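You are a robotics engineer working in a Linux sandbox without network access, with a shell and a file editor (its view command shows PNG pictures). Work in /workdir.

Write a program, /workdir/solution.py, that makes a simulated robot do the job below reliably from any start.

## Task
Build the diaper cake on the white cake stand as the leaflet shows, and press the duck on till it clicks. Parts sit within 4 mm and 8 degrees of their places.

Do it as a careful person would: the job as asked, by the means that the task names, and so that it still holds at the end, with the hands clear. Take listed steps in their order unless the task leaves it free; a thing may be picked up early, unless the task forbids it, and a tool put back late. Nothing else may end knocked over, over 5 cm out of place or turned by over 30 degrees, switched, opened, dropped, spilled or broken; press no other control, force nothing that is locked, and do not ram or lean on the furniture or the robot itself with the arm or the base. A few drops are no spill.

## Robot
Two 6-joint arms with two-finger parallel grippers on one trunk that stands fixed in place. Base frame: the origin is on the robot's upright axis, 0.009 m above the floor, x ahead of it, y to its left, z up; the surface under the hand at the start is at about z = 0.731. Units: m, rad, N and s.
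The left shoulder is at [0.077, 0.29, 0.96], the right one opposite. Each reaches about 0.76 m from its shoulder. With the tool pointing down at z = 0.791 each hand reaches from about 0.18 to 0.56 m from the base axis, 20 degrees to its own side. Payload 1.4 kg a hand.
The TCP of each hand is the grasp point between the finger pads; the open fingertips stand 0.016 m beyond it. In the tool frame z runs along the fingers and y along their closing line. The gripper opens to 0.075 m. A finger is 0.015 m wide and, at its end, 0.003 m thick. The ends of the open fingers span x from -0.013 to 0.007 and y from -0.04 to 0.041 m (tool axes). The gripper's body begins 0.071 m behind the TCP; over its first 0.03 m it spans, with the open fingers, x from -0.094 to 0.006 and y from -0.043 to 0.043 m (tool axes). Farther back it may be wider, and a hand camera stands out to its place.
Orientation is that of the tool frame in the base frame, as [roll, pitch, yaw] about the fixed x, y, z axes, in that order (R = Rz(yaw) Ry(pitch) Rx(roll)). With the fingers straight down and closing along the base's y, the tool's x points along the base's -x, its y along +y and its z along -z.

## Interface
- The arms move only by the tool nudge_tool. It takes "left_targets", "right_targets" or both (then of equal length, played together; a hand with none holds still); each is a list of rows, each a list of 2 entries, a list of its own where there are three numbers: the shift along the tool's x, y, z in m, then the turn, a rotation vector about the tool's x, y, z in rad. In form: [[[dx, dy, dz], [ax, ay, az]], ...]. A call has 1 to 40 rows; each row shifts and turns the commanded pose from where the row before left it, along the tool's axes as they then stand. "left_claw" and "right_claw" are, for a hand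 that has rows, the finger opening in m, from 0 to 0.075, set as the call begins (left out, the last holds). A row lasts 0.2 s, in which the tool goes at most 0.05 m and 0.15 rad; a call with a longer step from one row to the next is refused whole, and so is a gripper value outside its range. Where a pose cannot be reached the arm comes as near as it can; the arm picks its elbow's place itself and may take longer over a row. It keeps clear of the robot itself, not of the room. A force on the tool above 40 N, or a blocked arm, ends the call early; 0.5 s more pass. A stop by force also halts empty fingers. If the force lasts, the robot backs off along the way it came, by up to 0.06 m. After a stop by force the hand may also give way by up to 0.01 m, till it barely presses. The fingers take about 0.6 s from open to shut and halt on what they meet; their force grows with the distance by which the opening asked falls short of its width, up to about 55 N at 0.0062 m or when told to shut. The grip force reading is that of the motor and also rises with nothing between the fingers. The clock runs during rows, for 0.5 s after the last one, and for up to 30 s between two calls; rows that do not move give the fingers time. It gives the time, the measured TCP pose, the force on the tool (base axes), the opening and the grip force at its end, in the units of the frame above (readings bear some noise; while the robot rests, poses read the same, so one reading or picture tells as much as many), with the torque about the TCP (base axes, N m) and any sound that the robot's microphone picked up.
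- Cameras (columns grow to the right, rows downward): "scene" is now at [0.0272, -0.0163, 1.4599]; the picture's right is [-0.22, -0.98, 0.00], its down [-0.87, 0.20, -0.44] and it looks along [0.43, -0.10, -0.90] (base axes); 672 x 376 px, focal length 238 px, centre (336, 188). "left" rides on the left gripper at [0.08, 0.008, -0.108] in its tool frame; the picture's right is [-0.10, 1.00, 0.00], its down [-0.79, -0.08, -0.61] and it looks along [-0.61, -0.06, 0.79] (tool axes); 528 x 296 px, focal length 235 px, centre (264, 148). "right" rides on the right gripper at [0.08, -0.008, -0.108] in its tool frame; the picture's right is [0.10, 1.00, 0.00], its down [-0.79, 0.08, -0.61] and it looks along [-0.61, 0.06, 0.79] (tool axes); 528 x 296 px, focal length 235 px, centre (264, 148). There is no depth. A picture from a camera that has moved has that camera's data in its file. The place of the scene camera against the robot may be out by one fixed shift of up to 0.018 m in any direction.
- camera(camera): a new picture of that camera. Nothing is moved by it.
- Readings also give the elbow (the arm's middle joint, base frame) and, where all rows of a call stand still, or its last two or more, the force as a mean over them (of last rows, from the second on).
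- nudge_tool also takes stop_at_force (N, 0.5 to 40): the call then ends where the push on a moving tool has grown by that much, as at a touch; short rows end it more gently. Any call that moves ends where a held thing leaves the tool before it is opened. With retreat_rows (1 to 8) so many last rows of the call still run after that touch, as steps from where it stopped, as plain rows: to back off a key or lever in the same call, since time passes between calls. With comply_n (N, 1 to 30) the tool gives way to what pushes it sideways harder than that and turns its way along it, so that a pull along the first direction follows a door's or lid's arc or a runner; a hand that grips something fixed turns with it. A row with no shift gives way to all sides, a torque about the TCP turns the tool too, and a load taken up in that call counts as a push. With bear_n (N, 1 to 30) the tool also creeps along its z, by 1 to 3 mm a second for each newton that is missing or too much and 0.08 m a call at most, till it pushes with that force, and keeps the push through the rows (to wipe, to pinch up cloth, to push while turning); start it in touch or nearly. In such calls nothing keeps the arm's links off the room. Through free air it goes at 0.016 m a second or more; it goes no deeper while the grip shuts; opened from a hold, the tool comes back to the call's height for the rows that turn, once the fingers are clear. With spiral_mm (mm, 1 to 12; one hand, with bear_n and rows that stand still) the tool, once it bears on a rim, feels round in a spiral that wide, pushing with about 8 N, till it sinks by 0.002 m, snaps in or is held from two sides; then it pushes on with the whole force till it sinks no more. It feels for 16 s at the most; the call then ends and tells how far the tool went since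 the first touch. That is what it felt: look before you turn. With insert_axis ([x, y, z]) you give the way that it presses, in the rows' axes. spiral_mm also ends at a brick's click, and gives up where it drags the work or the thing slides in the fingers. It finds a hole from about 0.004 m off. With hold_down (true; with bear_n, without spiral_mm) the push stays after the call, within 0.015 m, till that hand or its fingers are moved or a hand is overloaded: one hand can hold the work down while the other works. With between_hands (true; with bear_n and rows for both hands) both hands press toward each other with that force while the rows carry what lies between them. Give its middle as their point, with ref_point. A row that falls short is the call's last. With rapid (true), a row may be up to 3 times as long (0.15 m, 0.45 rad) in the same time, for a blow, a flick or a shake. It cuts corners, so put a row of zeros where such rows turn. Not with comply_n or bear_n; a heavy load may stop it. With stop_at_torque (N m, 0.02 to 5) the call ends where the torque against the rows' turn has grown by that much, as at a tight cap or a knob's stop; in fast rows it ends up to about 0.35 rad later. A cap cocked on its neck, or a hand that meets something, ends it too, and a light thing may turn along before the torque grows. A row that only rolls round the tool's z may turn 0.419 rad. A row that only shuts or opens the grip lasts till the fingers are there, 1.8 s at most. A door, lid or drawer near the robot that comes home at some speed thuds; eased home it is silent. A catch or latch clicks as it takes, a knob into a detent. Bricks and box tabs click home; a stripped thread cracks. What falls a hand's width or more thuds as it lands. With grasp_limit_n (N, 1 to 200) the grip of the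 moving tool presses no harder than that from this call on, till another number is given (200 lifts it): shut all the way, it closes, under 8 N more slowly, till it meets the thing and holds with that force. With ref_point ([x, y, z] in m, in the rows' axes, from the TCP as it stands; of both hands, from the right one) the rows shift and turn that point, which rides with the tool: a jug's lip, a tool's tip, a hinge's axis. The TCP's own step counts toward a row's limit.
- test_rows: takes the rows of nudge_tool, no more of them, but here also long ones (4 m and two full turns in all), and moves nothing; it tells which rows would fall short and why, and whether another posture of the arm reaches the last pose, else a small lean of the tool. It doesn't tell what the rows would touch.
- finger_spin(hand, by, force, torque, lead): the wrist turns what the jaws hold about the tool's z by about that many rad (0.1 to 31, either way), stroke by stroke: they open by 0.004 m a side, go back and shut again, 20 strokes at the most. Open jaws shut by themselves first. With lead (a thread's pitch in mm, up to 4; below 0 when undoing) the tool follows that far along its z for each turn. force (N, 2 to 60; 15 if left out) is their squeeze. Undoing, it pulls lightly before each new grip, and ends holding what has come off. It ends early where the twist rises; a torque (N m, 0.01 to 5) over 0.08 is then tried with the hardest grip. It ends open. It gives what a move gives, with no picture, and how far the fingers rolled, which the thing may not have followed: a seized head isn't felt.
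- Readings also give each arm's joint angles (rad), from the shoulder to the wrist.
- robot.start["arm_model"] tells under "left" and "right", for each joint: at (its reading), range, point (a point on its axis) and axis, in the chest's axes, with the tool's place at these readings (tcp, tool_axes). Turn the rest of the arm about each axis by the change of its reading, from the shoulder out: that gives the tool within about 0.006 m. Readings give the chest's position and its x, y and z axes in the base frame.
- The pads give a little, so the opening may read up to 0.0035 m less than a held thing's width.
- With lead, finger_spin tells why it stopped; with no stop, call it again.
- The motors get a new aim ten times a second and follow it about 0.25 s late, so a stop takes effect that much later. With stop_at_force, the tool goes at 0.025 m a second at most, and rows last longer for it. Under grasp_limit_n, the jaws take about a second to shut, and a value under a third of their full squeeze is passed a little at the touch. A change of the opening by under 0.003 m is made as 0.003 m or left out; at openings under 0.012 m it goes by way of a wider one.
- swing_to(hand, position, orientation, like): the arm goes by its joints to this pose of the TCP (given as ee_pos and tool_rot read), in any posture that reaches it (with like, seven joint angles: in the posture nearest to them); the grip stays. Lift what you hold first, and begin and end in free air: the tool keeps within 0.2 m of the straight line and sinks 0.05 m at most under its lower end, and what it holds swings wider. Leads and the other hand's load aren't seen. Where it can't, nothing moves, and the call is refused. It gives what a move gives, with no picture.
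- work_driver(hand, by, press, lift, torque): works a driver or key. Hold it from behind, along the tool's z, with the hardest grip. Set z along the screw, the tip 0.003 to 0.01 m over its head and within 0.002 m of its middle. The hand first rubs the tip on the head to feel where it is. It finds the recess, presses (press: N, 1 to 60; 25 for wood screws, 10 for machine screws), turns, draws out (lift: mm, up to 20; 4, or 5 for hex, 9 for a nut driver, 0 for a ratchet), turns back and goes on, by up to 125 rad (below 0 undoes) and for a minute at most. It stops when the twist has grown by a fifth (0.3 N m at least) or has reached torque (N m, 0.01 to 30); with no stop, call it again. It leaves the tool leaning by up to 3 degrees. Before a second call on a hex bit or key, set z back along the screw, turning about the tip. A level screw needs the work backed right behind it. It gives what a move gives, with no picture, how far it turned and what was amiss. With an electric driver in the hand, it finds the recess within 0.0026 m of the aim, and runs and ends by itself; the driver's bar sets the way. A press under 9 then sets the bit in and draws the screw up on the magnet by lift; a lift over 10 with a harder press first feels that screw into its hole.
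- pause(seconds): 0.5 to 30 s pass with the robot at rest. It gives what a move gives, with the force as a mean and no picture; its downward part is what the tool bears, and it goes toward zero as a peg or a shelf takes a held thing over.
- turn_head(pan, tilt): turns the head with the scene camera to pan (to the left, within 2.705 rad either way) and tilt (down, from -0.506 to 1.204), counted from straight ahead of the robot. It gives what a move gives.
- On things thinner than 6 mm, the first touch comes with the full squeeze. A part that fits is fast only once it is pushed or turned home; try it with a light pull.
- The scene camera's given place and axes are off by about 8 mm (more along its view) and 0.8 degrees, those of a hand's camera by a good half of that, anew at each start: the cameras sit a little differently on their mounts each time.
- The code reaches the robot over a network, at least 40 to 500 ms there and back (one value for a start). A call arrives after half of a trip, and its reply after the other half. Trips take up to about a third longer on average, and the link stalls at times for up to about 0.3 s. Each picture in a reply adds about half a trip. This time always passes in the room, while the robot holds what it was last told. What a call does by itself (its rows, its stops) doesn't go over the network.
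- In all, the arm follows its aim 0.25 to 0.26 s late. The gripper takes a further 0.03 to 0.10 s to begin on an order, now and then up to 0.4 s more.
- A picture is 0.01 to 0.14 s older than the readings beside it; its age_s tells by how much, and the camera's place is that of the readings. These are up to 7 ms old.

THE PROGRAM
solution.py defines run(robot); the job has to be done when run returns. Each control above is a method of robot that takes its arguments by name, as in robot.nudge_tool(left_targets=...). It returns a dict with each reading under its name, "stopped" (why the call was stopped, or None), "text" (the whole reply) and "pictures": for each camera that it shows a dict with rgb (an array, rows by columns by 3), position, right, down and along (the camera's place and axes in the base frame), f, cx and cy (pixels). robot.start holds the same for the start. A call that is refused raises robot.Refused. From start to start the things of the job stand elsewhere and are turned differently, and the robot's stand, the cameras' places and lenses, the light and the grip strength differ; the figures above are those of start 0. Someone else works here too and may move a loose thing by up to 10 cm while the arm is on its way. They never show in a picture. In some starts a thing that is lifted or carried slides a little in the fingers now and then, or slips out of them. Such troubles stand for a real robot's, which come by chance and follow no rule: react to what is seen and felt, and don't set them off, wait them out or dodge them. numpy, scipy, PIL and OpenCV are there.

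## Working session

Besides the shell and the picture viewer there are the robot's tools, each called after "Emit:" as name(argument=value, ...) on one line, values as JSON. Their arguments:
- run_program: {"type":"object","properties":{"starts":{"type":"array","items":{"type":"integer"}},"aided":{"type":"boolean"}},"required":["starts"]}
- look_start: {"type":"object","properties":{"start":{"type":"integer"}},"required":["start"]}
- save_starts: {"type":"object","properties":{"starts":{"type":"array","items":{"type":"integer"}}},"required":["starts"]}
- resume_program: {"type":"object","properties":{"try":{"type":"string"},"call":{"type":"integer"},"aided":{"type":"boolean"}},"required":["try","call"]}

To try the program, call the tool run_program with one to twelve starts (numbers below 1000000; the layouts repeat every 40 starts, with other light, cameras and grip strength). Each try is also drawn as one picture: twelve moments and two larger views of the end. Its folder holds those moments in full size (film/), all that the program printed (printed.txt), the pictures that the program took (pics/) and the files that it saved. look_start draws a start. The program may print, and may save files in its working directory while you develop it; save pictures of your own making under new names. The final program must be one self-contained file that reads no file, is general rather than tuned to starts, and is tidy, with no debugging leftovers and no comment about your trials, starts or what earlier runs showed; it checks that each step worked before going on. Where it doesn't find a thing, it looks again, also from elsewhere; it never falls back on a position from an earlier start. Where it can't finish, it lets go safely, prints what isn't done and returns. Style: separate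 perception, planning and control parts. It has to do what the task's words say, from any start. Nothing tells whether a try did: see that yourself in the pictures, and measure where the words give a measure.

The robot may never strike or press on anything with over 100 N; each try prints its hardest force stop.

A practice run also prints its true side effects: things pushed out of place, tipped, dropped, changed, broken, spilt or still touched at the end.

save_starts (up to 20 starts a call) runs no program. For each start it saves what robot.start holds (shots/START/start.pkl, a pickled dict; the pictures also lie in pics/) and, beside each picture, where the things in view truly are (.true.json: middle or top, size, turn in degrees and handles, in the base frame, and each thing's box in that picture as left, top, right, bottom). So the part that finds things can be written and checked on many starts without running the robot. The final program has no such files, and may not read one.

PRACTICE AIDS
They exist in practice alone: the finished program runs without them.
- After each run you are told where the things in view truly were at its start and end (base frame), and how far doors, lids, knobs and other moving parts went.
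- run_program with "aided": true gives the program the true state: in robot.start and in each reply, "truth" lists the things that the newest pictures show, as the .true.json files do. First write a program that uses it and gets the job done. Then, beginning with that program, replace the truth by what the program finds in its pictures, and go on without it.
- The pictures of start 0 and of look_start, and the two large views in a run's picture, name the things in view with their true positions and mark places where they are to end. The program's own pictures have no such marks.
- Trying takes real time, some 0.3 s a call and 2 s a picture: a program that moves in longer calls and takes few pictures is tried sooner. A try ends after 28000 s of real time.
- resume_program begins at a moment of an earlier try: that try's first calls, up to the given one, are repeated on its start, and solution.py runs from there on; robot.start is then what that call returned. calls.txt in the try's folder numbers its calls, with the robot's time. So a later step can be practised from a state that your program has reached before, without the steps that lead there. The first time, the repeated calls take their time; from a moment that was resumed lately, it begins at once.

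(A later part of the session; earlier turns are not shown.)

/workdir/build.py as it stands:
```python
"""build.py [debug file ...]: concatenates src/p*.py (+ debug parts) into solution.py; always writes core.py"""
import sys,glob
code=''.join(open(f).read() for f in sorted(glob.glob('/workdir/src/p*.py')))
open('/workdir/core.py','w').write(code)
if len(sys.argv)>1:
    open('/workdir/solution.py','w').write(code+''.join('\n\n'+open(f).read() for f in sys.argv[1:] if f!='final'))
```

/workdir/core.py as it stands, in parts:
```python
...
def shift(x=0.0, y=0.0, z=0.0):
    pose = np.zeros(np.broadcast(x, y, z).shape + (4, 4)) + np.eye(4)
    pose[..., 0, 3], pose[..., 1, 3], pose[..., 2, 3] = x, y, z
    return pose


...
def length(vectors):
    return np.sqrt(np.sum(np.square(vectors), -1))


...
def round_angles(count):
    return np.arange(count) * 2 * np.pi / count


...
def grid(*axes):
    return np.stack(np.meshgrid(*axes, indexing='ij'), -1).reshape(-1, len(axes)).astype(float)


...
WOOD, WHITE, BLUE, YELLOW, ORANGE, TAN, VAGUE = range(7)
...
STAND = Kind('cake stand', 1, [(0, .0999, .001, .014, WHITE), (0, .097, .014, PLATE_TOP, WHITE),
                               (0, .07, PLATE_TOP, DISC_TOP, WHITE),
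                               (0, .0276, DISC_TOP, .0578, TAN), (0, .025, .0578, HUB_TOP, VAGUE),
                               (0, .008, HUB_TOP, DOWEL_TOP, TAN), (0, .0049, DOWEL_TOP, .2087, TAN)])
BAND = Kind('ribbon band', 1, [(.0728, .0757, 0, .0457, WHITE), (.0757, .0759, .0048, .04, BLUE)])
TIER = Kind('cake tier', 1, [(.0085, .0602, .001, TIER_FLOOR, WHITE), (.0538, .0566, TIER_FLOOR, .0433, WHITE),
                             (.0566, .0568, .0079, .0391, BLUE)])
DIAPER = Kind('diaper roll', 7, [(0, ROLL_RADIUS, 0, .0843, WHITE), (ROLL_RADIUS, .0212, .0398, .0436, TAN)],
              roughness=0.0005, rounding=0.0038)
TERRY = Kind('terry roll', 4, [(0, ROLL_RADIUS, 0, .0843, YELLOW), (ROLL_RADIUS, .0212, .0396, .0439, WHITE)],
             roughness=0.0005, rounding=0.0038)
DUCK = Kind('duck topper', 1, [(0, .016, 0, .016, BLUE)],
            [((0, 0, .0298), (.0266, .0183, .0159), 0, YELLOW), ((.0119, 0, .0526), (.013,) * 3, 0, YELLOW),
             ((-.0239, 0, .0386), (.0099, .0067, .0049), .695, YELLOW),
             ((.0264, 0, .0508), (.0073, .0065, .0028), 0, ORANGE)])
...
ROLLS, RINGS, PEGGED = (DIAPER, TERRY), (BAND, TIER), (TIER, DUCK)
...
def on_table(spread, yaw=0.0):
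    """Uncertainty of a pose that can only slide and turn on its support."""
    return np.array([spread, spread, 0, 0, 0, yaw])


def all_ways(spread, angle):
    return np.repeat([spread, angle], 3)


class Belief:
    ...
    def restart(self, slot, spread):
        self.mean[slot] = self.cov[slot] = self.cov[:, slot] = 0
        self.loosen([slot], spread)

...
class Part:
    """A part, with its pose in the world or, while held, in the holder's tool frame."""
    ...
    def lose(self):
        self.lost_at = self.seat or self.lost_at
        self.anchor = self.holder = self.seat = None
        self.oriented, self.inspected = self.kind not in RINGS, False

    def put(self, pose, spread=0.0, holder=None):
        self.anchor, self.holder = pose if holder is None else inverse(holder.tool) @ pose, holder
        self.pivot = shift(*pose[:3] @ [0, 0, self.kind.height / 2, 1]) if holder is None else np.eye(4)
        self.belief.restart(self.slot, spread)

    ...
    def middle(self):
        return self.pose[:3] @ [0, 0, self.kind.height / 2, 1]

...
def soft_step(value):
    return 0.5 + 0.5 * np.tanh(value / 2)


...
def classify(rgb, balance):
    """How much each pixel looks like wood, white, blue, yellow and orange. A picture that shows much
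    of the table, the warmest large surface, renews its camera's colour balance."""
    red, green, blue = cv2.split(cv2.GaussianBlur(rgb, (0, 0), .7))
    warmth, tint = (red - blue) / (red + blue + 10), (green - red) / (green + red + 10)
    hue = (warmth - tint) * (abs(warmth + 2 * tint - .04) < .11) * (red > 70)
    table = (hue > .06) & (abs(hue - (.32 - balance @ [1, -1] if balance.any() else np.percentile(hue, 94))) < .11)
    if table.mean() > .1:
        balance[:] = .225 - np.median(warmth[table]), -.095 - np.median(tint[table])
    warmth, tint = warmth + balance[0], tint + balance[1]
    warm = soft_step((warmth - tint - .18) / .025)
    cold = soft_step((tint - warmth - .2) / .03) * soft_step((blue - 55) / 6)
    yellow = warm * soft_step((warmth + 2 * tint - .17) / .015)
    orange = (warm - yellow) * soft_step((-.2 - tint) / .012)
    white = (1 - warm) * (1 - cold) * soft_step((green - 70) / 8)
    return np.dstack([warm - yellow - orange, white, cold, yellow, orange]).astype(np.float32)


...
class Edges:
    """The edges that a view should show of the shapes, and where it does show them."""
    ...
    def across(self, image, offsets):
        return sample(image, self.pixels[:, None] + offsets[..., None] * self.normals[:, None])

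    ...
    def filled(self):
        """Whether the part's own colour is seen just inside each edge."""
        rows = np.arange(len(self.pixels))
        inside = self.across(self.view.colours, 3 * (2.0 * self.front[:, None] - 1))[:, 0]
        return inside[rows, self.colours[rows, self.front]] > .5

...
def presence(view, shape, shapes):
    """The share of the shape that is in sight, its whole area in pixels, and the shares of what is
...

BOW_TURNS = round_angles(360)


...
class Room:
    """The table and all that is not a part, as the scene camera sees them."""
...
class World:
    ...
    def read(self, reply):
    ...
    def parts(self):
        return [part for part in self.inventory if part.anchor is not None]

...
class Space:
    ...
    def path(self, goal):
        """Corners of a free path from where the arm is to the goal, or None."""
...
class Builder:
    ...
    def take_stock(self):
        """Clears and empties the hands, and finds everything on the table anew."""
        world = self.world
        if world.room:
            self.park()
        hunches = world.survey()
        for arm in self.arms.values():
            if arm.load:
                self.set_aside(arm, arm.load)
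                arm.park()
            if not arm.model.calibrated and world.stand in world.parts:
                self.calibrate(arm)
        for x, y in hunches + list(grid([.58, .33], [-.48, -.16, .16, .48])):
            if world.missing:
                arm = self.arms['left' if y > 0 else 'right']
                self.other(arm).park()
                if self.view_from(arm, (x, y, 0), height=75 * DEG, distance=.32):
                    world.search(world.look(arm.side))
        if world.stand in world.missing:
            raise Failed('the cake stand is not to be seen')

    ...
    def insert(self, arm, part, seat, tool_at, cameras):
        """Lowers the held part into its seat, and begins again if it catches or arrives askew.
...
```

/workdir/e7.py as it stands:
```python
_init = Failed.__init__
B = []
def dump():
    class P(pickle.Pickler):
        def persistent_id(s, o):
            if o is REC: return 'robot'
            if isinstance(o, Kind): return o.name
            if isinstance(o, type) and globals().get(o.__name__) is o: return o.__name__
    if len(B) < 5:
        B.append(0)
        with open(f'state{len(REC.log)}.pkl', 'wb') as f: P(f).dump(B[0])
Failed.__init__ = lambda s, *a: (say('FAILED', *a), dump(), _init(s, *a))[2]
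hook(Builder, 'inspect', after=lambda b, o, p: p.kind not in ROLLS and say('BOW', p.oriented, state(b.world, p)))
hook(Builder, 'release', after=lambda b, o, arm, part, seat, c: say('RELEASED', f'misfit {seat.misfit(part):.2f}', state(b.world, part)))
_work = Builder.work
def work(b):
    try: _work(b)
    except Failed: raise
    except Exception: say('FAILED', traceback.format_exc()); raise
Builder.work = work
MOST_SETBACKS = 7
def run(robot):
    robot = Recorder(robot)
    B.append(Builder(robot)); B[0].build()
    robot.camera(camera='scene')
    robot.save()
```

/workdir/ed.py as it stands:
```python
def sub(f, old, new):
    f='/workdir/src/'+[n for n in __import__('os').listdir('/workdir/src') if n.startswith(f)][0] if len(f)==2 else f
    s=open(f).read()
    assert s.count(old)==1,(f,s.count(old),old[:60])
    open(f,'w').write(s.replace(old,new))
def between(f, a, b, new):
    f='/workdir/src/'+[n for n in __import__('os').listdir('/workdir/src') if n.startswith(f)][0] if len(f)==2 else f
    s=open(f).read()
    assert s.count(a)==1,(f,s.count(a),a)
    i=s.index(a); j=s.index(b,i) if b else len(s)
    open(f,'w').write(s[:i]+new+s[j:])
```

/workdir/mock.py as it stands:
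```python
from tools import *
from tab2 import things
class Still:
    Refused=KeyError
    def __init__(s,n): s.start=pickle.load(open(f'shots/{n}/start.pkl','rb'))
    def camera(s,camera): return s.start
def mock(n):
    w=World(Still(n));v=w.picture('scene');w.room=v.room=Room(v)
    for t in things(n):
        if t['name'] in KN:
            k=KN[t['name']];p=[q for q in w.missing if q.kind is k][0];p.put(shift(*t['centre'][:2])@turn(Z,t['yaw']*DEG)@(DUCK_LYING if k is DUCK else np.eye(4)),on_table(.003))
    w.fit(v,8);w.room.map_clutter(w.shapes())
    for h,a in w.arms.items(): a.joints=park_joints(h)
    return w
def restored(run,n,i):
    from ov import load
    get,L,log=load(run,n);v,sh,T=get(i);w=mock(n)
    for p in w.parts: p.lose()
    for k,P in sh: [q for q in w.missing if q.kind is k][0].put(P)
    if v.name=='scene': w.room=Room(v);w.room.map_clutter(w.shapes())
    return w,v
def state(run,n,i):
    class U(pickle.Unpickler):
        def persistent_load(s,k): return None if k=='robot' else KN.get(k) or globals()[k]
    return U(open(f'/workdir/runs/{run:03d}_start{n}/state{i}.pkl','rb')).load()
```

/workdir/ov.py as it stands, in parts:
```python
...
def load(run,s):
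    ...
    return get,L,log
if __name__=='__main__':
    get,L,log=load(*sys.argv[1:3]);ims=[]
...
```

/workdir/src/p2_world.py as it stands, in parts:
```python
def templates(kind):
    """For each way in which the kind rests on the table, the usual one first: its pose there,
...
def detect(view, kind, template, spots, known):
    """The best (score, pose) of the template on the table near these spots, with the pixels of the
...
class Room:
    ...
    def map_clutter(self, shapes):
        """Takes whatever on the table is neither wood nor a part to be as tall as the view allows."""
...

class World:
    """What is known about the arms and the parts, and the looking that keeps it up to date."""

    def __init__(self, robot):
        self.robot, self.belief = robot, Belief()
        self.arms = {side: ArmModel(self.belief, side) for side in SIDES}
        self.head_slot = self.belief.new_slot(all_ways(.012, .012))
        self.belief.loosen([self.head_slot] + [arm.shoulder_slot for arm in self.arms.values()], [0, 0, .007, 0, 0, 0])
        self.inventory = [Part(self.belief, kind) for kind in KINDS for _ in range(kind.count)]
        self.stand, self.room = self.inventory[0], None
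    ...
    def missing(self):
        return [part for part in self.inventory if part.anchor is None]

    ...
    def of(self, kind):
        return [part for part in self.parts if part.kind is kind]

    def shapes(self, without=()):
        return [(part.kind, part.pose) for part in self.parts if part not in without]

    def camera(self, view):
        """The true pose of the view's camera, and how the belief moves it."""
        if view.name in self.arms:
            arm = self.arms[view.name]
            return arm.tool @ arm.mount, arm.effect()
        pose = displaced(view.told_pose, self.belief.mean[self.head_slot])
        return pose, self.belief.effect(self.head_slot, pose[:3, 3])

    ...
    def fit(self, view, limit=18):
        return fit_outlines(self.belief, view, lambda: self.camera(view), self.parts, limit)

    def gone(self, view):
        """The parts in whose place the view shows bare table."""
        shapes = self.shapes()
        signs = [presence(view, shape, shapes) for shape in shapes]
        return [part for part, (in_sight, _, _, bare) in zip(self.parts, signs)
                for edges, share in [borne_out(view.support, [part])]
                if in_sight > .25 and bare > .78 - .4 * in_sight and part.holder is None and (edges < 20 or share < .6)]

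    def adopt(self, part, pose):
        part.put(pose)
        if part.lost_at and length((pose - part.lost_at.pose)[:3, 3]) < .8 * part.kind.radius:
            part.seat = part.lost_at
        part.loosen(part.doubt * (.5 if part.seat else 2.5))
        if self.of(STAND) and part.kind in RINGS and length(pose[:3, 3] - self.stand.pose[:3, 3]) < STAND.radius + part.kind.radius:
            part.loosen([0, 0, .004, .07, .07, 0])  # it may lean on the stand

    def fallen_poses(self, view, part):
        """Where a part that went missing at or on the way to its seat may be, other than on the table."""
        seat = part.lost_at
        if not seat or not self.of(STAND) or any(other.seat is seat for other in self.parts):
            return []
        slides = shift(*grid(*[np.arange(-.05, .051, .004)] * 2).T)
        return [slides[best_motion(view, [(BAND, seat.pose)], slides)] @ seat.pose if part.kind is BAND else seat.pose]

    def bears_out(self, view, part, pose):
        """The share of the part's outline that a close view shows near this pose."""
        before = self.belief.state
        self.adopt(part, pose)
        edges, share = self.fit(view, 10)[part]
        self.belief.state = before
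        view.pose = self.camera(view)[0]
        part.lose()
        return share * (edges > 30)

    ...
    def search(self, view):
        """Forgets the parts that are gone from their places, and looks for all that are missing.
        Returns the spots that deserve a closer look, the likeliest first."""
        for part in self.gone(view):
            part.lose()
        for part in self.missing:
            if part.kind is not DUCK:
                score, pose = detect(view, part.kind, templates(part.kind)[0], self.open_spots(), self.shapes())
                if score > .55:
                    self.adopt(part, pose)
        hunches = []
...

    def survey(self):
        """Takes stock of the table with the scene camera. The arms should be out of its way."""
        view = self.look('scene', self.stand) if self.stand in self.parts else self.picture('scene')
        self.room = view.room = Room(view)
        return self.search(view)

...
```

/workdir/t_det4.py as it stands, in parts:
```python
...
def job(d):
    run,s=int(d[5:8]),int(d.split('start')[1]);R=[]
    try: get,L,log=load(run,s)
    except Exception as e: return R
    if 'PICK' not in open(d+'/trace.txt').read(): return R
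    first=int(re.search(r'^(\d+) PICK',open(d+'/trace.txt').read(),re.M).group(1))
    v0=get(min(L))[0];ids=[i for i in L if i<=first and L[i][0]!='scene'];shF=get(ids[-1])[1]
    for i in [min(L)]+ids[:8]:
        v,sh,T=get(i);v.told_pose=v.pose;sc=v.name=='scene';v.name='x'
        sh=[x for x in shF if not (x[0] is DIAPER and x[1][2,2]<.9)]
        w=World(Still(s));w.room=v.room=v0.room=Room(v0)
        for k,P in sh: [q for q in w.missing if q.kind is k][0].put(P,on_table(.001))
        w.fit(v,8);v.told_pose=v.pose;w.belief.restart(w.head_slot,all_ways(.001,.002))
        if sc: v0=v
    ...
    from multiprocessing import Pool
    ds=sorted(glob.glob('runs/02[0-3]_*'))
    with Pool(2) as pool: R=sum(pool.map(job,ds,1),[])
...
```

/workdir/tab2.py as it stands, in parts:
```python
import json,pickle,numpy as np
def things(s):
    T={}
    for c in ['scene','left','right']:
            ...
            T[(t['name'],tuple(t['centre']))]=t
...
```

```bash
cd /workdir && cat ed.py && python - <<'E'
import sys; sys.path.insert(0,'/workdir'); from ed import *
sub('p1',"    white = (1 - warm) * (1 - cold) * soft_step((green - 70) / 8)\n","    white = (1 - warm) * (1 - cold) * soft_step((green - 70) / 8) * soft_step((warmth + tint + .19) / .02)\n")
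sub('p1','''BOW_TURNS = round_angles(360)
''','''def enclosure(view, shape):
    """How many points of the shape's outline border on bare wood and have such a point opposite."""
    edges = Edges(view, [shape])
    if not len(edges.owner):
        return 0.0
    outward = 1 - 2.0 * edges.front
    clear = edges.filled() & (edges.across(view.colours, outward[:, None] * [2.5, 5])[..., WOOD].min(1) > .5)
    return clear.sum() - length(outward[clear] @ edges.normals[clear])


BOW_TURNS = round_angles(360)
''')
between('p2','    def bears_out(self, view, part, pose):','    def survey(self):','''    def in_work_area(self, spots):
        return length(spots - self.stand.middle[:2]) < WORK_AREA if self.of(STAND) else length(spots) < np.inf

    def open_spots(self):
        """The spots of the table that the stand does not cover."""
        spots = self.room.spots
        return spots[length(spots - self.stand.middle[:2]) > STAND.radius + .01] if self.of(STAND) else spots

    def candidates(self, view, part):
        """The (likelihood, pose) pairs at which the view may show a missing part."""
        found, spots = [(.3, pose) for pose in self.fallen_poses(view, part)], self.open_spots()
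        near = spots[self.in_work_area(spots)]
        for template, weight in zip(templates(part.kind), (1, .8, .8)):
            known = self.shapes()
            for area in (near, near, spots):
                score, pose = detect(view, part.kind, template, area, known)
                known.append((part.kind, pose))
                found += [(score * weight * (1 if self.in_work_area(pose[:2, 3]) else .4), pose)] * int(score > .15)
        return found

    def bears_out(self, view, part, pose):
        """The share of the part's outline that a close view shows near this pose, or 0 if it is not
        to be trusted. Much else is white, so a diaper roll also has to stand out from the table."""
        before = self.belief.state
        self.adopt(part, pose)
        edges, share = self.fit(view, 10)[part]
        shape, trusted = (part.kind, part.pose), edges > 25
        if part.kind not in RINGS and not part.seat:
            in_sight, _, matching, _ = presence(self.room.view, shape, self.shapes())
            trusted &= presence(view, shape, self.shapes())[2] > .75 and (in_sight < .3 or matching > .55)
        if part.kind is DIAPER and not part.seat:
            trusted &= share > .75 and enclosure(view, shape) > (13 if self.in_work_area(pose[:2, 3]) else 27)
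        self.belief.state = before
        view.pose = self.camera(view)[0]
        part.lose()
        return share * trusted

    def search(self, view):
        """Forgets the parts that are gone from their places, and looks for all that are missing.
        Returns the spots that deserve a closer look, the likeliest first."""
        close, hunches, spots = view.name != 'scene', [], []
        for part in self.gone(view):
            part.lose()
        self.room.bare = self.room.table  # a missing part has been mapped as clutter
        for part in self.missing:
            if not close and part.kind is not DUCK:
                score, pose = detect(view, part.kind, templates(part.kind)[0], self.open_spots(), self.shapes())
                if score > (.68 if part.kind is DIAPER else .55):
                    self.adopt(part, pose)
        for part in self.missing:
            if all(part.kind is not kind for _, kind, _ in hunches):
                found = self.candidates(view, part)
                shares = [close and self.bears_out(view, part, pose) for _, pose in found]
                if max(shares, default=0) > .65:
                    self.adopt(part, found[np.argmax(shares)][1])
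                else:
                    hunches += [(score, part.kind, pose) for score, pose in found]
        if self.parts:
            self.fit(view, 10 if close else 3)
        self.room.map_clutter(self.shapes())
        for _, kind, pose in sorted(hunches, key=lambda hunch: -hunch[0]):
            spot = pose[:2] @ [0, 0, kind.height / 2, 1]
            if all(length(spot - other) > .06 or kind is not sought for sought, other in spots):
                spots.append((kind, spot))
        return spots

''')
sub('p2','''class World:
    """What is known''','''WORK_AREA = 0.45  # how far from the stand parts are likely to be


class World:
    """What is known''')
sub('p2',"Returns the spots that deserve a closer look, the likeliest first.","Returns the (kind, spot) pairs that deserve a closer look, the likeliest first.")
sub('p5','''        for x, y in hunches + list(grid([.58, .33], [-.48, -.16, .16, .48])):
            if world.missing:
''','''        for kind, (x, y) in hunches + [(None, spot) for spot in grid([.58, .33], [-.48, -.16, .16, .48])]:
            if any(kind in (None, part.kind) for part in world.missing):
''')
E
sed -n 1,12p src/p2_world.py; python build.py dbg.py e7.py; cat dbg.py; python - <<'E'
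from tab2 import things
import numpy as np
D=[]
for n in range(40):
    T=things(n);s=[t for t in T if t['name']=='cake stand']
    if not s: continue
    s=np.array(s[0]['centre'][:2]);d=lambda f:[np.linalg.norm(np.array(t['centre'][:2])-s) for t in T if f(t['name'])]
    D.append((max(d(lambda n:n in('diaper roll','terry roll','duck topper'))),min(d(lambda n:n.startswith('ribbon ') and n!='ribbon band'),default=9)))
print(np.sort(np.array(D),0).T.round(2))
E
```

```text
def sub(f, old, new):
    f='/workdir/src/'+[n for n in __import__('os').listdir('/workdir/src') if n.startswith(f)][0] if len(f)==2 else f
    s=open(f).read()
    assert s.count(old)==1,(f,s.count(old),old[:60])
    open(f,'w').write(s.replace(old,new))
def between(f, a, b, new):
    f='/workdir/src/'+[n for n in __import__('os').listdir('/workdir/src') if n.startswith(f)][0] if len(f)==2 else f
    s=open(f).read()
    assert s.count(a)==1,(f,s.count(a),a)
    i=s.index(a); j=s.index(b,i) if b else len(s)
    open(f,'w').write(s[:i]+new+s[j:])


def templates(kind):
    """For each way in which the kind rests on the table, the usual one first: its pose there,
    the yaws to try (counted from the line of sight), groups of points with the colour that they
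    show, and groups of points just outside it."""
    whole, near = round_angles(16), np.pi + np.linspace(-1, 1, 7)
    if kind is STAND:
        inside = [(circle(.09, PLATE_TOP, whole[2:-1]), WHITE), (circle(.05, DISC_TOP, near), WHITE),
                  (grid([0], [-.014, 0, .014], [.025, .045]), WOOD)]
        return [(np.eye(4), [0], inside, np.split(circle(.114, PLATE_TOP / 2, whole), 2))]
    if kind in RINGS:
import pickle, time, traceback
np.set_printoptions(precision=1, suppress=True, linewidth=200)
REC = None
def say(*a):
    with open('trace.txt', 'a') as f: print(len(REC.log), *a, file=f)
class Recorder:
    def __init__(self, robot):
        global REC; REC = self
        self.r = robot; self.start = robot.start; self.Refused = robot.Refused; self.log = []; self.looks = []; self.truth = robot.start.get('truth') or []; self.t0 = time.time()
    def __getattr__(self, name):
        def call(**kw):
            out = getattr(self.r, name)(**kw)
            self.log.append((name, kw, {k: v for k, v in out.items() if k != 'pictures'}))
            if name == 'camera': self.truth = out.get('truth') or []
            else:
                odd = {k: v for k, v in out.items() if v and not k.startswith(('left_', 'right_', 'chest', 'head')) and 'joints allow' not in k and k not in ('time', 'text', 'truth', 'pictures')}
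                if odd: say('   !!', odd)
            return out
        return call
    def save(self):
        pickle.dump((self.log, self.looks), open('log.pkl', 'wb'))
def versus(w, p):
    """estimate minus truth, both counted from the stand (mm)"""
    T = [t for t in REC.truth if t['name'] == p.kind.name]; S = [t for t in REC.truth if t['name'] == 'cake stand']
    if S: REC.stand = S[0]
    if p.anchor is None or not T or not w.of(STAND) or 'stand' not in vars(REC): return ''
    mine = p.middle - w.of(STAND)[0].pose[:3, 3]
    bow = lambda t: circle({BAND: .003, TIER: .001}.get(p.kind, 0), 0, t['yaw'] * DEG + BOW)
    d = [mine - (np.array(t['centre']) - bow(t) - REC.stand['centre'] + [0, 0, .105]) for t in T]; i = int(np.argmin(length(np.array(d))))
    return f"est-true {d[i] * 1e3} true yaw {T[i]['yaw']} tilt {T[i]['tilt']}"
def state(w, p):
    if not w.of(STAND): return ''
    P = p.pose
    return f"{p.kind.name[:6]} at {(p.middle - w.of(STAND)[0].pose[:3, 3]) * 1e3} yaw {heading(P[:3, 0]) / DEG:.0f} tilt {np.arccos(min(1, P[2, 2])) / DEG:.1f} {versus(w, p)}"
def hook(cls, name, before=None, after=None):
    f = getattr(cls, name)
    def g(self, *a, **k):
        if before: before(self, *a, **k)
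        out = f(self, *a, **k)
        if after: after(self, out, *a, **k)
        return out
    setattr(cls, name, g)
FOCUS = [None]
def _fit(w, sup, view, *a, **k):
    REC.looks.append((len(REC.log), view.name, view.pose, np.packbits(view.hidden > 0), [(p.kind.name, p.pose) for p in w.parts], REC.truth))
    p = FOCUS[0]; n = sum(a for a, b in sup.values())
    say('  look', view.name, f'all {n} {sum(a * b for a, b in sup.values()) / max(n, 1):.2f}', f'part {sup[p][0]} {sup[p][1]:.2f} ' + state(w, p) if p in sup else '')
hook(World, 'look', after=lambda w, v, *a, **k: _fit(w, v.support, v))
hook(World, 'search', after=lambda w, o, v: _fit(w, {}, v))
hook(World, 'gone', after=lambda w, out, v: out and say('  GONE', [(p.kind.name, p.middle.round(2).tolist(), np.round(presence(v, (p.kind, p.pose), w.shapes()), 2).tolist()) for p in out]))
def _pick(b, arm, part, grasp, *a, **k):
    FOCUS[0] = part; t = part.pose @ grasp
    say('PICK', arm.side, part.kind.name, (part.middle * 1e3).round(), f'pitch {np.arccos(-t[2, 2]) / DEG:.0f} q {arm.model.solve(t)} t={time.time() - REC.t0:.0f} cpu={time.process_time():.0f}')
hook(Builder, 'pick', before=_pick)
hook(Builder, 'place', before=lambda b, arm, part, seat, *a, **k: say('PLACE', 'cake' if seat.stand else 'table', seat.local[:3, 3] * 1e3, f'yaw {heading(seat.local[:3, 0]) / DEG:.0f}'))
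hook(Arm, 'glide', after=lambda a, o, tool, *x, **k: say('  glide miss', a.miss(tool) * 1e3, f'z {tool[2, 3] * 1e3:.0f} F', a.reply[a.side + '_contact_force']))
hook(Arm, 'settle', after=lambda a, o, tool, tol, point=(0, 0, 0), *x, **k: say('  settle miss', a.miss(tool, point) * 1e3))
hook(Arm, 'grip', after=lambda a, o, *x, **k: say('  grip', x, a.model.gap, a.reply[a.side + '_grip_force']))

def is_start(robot, *ns):
    return any(np.allclose(robot.start['left_ee_pos'], STARTS[n], atol=.002) for n in ns)
STARTS = {0: [0.307, 0.1274, 0.9614], 1: [0.3026, 0.1376, 0.9666], 2: [0.3509, 0.178, 0.9632], 3: [0.3135, 0.1035, 0.9729], 4: [0.2886, 0.4181, 0.9773], 5: [0.3081, 0.2437, 0.9685], 6: [0.2879, 0.4307, 0.9701], 7: [0.3322, 0.2762, 1.0135], 8: [0.3037, 0.1369, 0.9677], 9: [0.2924, 0.4145, 0.9806], 10: [0.2771, 0.4424, 1.009], 11: [0.285, 0.1733, 0.9989], 12: [0.2827, 0.4364, 0.9729], 13: [0.3094, 0.1296, 1.0093], 14: [0.2848, 0.2748, 1.0123], 15: [0.2708, 0.4468, 0.97], 16: [0.3001, 0.1568, 1.0289], 17: [0.2801, 0.3952, 1.0083], 18: [0.2553, 0.0965, 1.0135], 19: [0.2843, 0.4319, 1.0102], 20: [0.3254, 0.2233, 0.972], 21: [0.3207, 0.0874, 0.9637], 22: [0.3239, 0.2233, 1.004], 23: [0.3266, 0.2247, 1.0005], 24: [0.1979, 0.5214, 0.9652], 25: [0.3225, 0.2254, 1.0025], 26: [0.3553, 0.2547, 0.9686], 27: [0.3538, 0.2511, 0.9629], 28: [0.3291, 0.218, 0.975], 29: [0.2672, 0.0659, 0.9772], 30: [0.2785, 0.4409, 1.0092], 31: [0.3212, 0.2299, 0.9664], 32: [0.3369, 0.252, 0.9645], 33: [0.3465, 0.1894, 0.9623], 34: [0.2968, 0.1505, 0.9689], 35: [0.264, 0.4669, 1.0064], 36: [0.2951, 0.4074, 0.9601], 37: [0.3246, 0.2234, 0.986], 38: [0.3341, 0.2078, 0.973], 39: [0.3052, 0.1323, 0.9696]}
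[[0.4  0.4  0.4  0.41 0.43 0.44 0.44 0.44 0.44 0.44 0.44 0.45 0.45 0.45
  0.46 0.46 0.46 0.46 0.46 0.47 0.47 0.47 0.47 0.47 0.47 0.48 0.48 0.49
  0.49 0.49 0.5  0.5  0.5  0.51 0.51 0.51 0.51 0.51 0.53 0.55]
 [9.   9.   9.   9.   9.   9.   9.   9.   9.   9.   9.   9.   9.   9.
  9.   9.   9.   9.   9.   9.   9.   9.   9.   9.   9.   9.   9.   9.
  9.   9.   9.   9.   9.   9.   9.   9.   9.   9.   9.   9.  ]]
```

```bash
cd /workdir && cat > t_det7.py <<'E'
from ov import *
from mock import Still
import re
def job(d):
    run,s=int(d[5:8]),int(d.split('start')[1]);R=[]
    if 'PICK' not in open(d+'/trace.txt').read(): return R
    get,L,log=load(run,s)
    first=int(re.search(r'^(\d+) PICK',open(d+'/trace.txt').read(),re.M).group(1))
    v0=get(min(L))[0];v0.told_pose=v0.pose;ids=[i for i in L if i<=first and L[i][0]!='scene'];shF=[x for x in get(ids[-1])[1] if not (x[0] is DIAPER and x[1][2,2]<.9)]
    if (run,s)==(23,2): shF.append((DIAPER,shift(.7,0)))
    mid=lambda k,P:(P@[0,0,k.height/2,1])[:3]
    w=World(Still(s));w.room=v0.room=Room(v0);t0=time.time();h=w.search(v0)
    rank=[(k.name[:4],min([length(sp-mid(*x)[:2]) for x in shF if x[0] is k])<.06) for k,sp in h]
    bad=[(p.kind.name,p.middle) for p in w.parts if min(length(p.middle-mid(*x)) for x in shF if x[0] is p.kind)>.03]
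    R.append(('scene',run,s,[p.kind.name[:4] for p in w.missing],' '.join(n+'+'*int(t) for n,t in rank),bad,round(time.time()-t0)))
    for i in ids[:8]:
        v,sh,T=get(i);v.told_pose=v.pose;v.name='x'
        w=World(Still(s));w.room=v.room=Room(v0);w.room.map_clutter=lambda s:0;w.gone=lambda v:[]
        for k,P in shF: [q for q in w.missing if q.kind is k][0].put(P,on_table(.002))
        w.fit(v,8);v.told_pose=v.pose;w.belief.restart(w.head_slot,all_ways(.001,.002))
        ex=[Part(w.belief,k) for k in (DIAPER,[TERRY,DUCK,BAND,TIER][i%4])];w.inventory+=ex;w.search(v)
        R+=[('phantom',run,s,i,p.kind.name,p.middle,p.pose[2,2]) for p in ex if p.anchor is not None];R.append(('view',));del w.inventory[-2:]
        vis=[p for p in w.parts[1:] if presence(v,(p.kind,p.pose),w.shapes())[0]>.9 and length(v.eye-p.middle)<.48]
        vis.sort(key=lambda p:-p.middle[0]+abs(p.middle[1])*.3)
        for p in vis[:2]:
            m=p.middle;P=p.pose;p.lose();w.search(v);R.append(('true',run,s,i,p.kind.name,m,9 if p.anchor is None else length(p.middle-m)));p.put(P,on_table(.001))
    return R
if __name__=='__main__':
    from multiprocessing import Pool
    ds=sorted(glob.glob('runs/02[0-3]_*'))
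    with Pool(2) as pool: R=sum(pool.map(job,ds,1),[])
    pickle.dump(R,open('det7.pkl','wb'))
    for r in R:
        if r[0]=='scene' and (r[3]!=['duck'] or r[5] or not r[4].startswith('duck+')) or r[0]=='phantom' or r[0]=='true' and r[6]>.008: print(*r)
    print({k:sum(r[0]==k for r in R) for k in ('scene','view','true')})
E
OMP_NUM_THREADS=1 OPENBLAS_NUM_THREADS=1 timeout 3000 python t_det7.py 2>&1 | tail -70 | cut -c1-200
```

```text
scene 20 6 ['duck', 'diap'] duck+ diap+ diap duck duck diap diap [] 1
true 21 11 20 duck topper [ 0.58 -0.43  0.02] 9
true 21 11 23 duck topper [ 0.58 -0.43  0.02] 9
true 21 12 18 duck topper [ 0.42 -0.5   0.02] 9
true 21 12 23 duck topper [ 0.42 -0.5   0.02] 9
true 21 14 13 terry roll [0.34 0.04 0.04] 9
true 21 14 18 duck topper [ 0.48 -0.23  0.02] 9
true 21 14 20 terry roll [ 0.63 -0.32  0.04] 9
true 21 14 20 duck topper [ 0.48 -0.23  0.02] 9
true 21 14 23 terry roll [ 0.67 -0.18  0.04] 9
true 21 14 23 duck topper [ 0.48 -0.23  0.02] 9
true 21 15 18 terry roll [ 0.36 -0.34  0.04] 9
true 21 15 20 duck topper [ 0.58 -0.46  0.02] 9
true 21 15 23 duck topper [ 0.58 -0.46  0.02] 9
scene 21 16 ['duck', 'terr'] duck+ duck terr+ terr [] 1
true 21 28 20 duck topper [ 0.55 -0.42  0.02] 9
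true 21 28 23 duck topper [ 0.55 -0.42  0.02] 9
true 21 28 23 terry roll [ 0.49 -0.34  0.04] 9
scene 21 30 ['duck', 'diap', 'diap'] duck+ diap diap+ duck diap duck diap duck [] 1
scene 21 6 ['duck', 'diap'] duck+ diap+ diap duck duck diap diap [] 1
scene 21 9 ['duck', 'terr'] duck+ duck terr+ terr duck [] 1
scene 22 17 ['duck', 'diap'] duck+ diap+ diap duck duck diap [] 1
true 22 18 20 duck topper [ 0.53 -0.53  0.02] 9
true 22 18 23 duck topper [ 0.53 -0.53  0.02] 9
true 22 19 13 diaper roll [0.5  0.08 0.04] 9
true 22 19 18 terry roll [ 0.31 -0.29  0.04] 9
true 22 19 20 duck topper [ 0.45 -0.6   0.02] 9
true 22 19 23 terry roll [ 0.45 -0.49  0.04] 9
true 22 19 23 duck topper [ 0.45 -0.61  0.02] 9
true 22 20 18 duck topper [ 0.48 -0.36  0.02] 9
true 22 20 20 duck topper [ 0.48 -0.36  0.02] 9
true 22 20 20 terry roll [ 0.3  -0.13  0.04] 9
true 22 20 23 duck topper [ 0.48 -0.36  0.02] 9
phantom 22 26 18 ribbon band [0.69 0.36 0.02] 1.0
true 22 26 18 duck topper [ 0.44 -0.18  0.02] 9
true 22 26 20 terry roll [ 0.53 -0.36  0.04] 9
true 22 26 20 duck topper [ 0.44 -0.18  0.02] 9
true 22 26 23 duck topper [ 0.44 -0.18  0.02] 9
scene 22 29 ['duck', 'terr'] duck+ duck terr+ terr duck [] 1
scene 22 30 ['duck', 'diap', 'diap'] duck+ diap diap+ duck diap duck diap duck [] 1
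true 22 32 26 diaper roll [0.28 0.41 0.04] 9
true 22 33 20 terry roll [ 0.59 -0.38  0.04] 9
true 22 33 23 duck topper [ 0.38 -0.48  0.02] 9
true 22 35 13 diaper roll [0.49 0.33 0.04] 9
true 22 35 15 diaper roll [0.6  0.39 0.04] 9
true 22 35 23 duck topper [ 0.67 -0.26  0.02] 9
scene 23 0 ['duck', 'diap'] duck+ diap+ diap duck duck diap diap duck diap duck [] 1
scene 23 2 ['duck', 'terr', 'diap'] duck+ duck terr+ diap+ diap terr diap diap [] 1
true 23 20 18 duck topper [ 0.48 -0.36  0.02] 9
true 23 20 20 duck topper [ 0.48 -0.36  0.02] 9
true 23 20 20 terry roll [ 0.3  -0.13  0.04] 9
true 23 20 23 duck topper [ 0.48 -0.36  0.02] 9
true 23 24 18 terry roll [ 0.44 -0.25  0.04] 9
true 23 24 20 terry roll [ 0.44 -0.25  0.04] 9
true 23 24 23 duck topper [ 0.54 -0.04  0.02] 9
scene 23 29 ['duck', 'terr'] duck+ duck terr+ terr duck [] 1
true 23 33 20 terry roll [ 0.59 -0.38  0.04] 9
true 23 33 23 duck topper [ 0.38 -0.48  0.02] 9
true 23 36 20 terry roll [ 0.39 -0.37  0.04] 9
true 23 36 23 duck topper [ 0.22 -0.6   0.02] 9
true 23 38 28 diaper roll [0.39 0.17 0.04] 9
true 23 39 13 diaper roll [0.48 0.32 0.04] 0.029738437897761136
true 23 39 15 diaper roll [0.52 0.43 0.04] 9
true 23 39 15 diaper roll [0.48 0.32 0.04] 9
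true 23 39 18 duck topper [ 0.48 -0.26  0.02] 9
true 23 39 18 terry roll [ 0.44 -0.16  0.04] 9
true 23 39 20 duck topper [ 0.48 -0.26  0.02] 9
true 23 39 20 terry roll [ 0.44 -0.16  0.04] 9
true 23 39 23 duck topper [ 0.48 -0.26  0.02] 9
{'scene': 47, 'view': 319, 'true': 571}
```

```bash
cd /workdir && python - <<'E'
import sys; sys.path.insert(0,'/workdir'); from ed import *
sub('p2','''        shape, trusted = (part.kind, part.pose), edges > 25
        if part.kind not in RINGS and not part.seat:
            in_sight, _, matching, _ = presence(self.room.view, shape, self.shapes())
            trusted &= presence(view, shape, self.shapes())[2] > .75 and (in_sight < .3 or matching > .55)
''','''        shape, trusted, overview = (part.kind, part.pose), edges > 25, self.room.view
        if not part.seat:
            overview.pose = self.camera(overview)[0]
            in_sight, _, matching, _ = presence(overview, shape, self.shapes())
            trusted &= presence(view, shape, self.shapes())[2] > .72 and (in_sight < .5 or matching > .5)
''')
s=open('t_det7.py').read()
s=s.replace("    for i in ids[:8]:","""    w=World(Still(s));w.room=v0.room
    for k,P in shF: [q for q in w.missing if q.kind is k][0].put(P,on_table(.001))
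    w.fit(v0,8);P0=v0.pose.copy()
    for i in ids[:8]:""").replace("w.gone=lambda v:[]","w.gone=lambda v:[];cam=w.camera;w.camera=lambda x,cam=cam:(P0,0) if x is v0 else cam(x)")
s=s.replace("r[0]=='scene' and (r[3]!=['duck'] or r[5] or not r[4].startswith('duck+'))","r[0]=='scene' and r[5]")
open('t_det7.py','w').write(s)
E
python build.py dbg.py e7.py; OMP_NUM_THREADS=1 OPENBLAS_NUM_THREADS=1 timeout 3000 python t_det7.py 2>&1 | tail -30 | cut -c1-200
```

```text
true 22 19 13 diaper roll [0.5  0.08 0.04] 9
true 22 32 26 diaper roll [0.28 0.41 0.04] 9
true 23 38 28 diaper roll [0.39 0.17 0.04] 0.033689181656415525
{'scene': 47, 'view': 319, 'true': 571}
```

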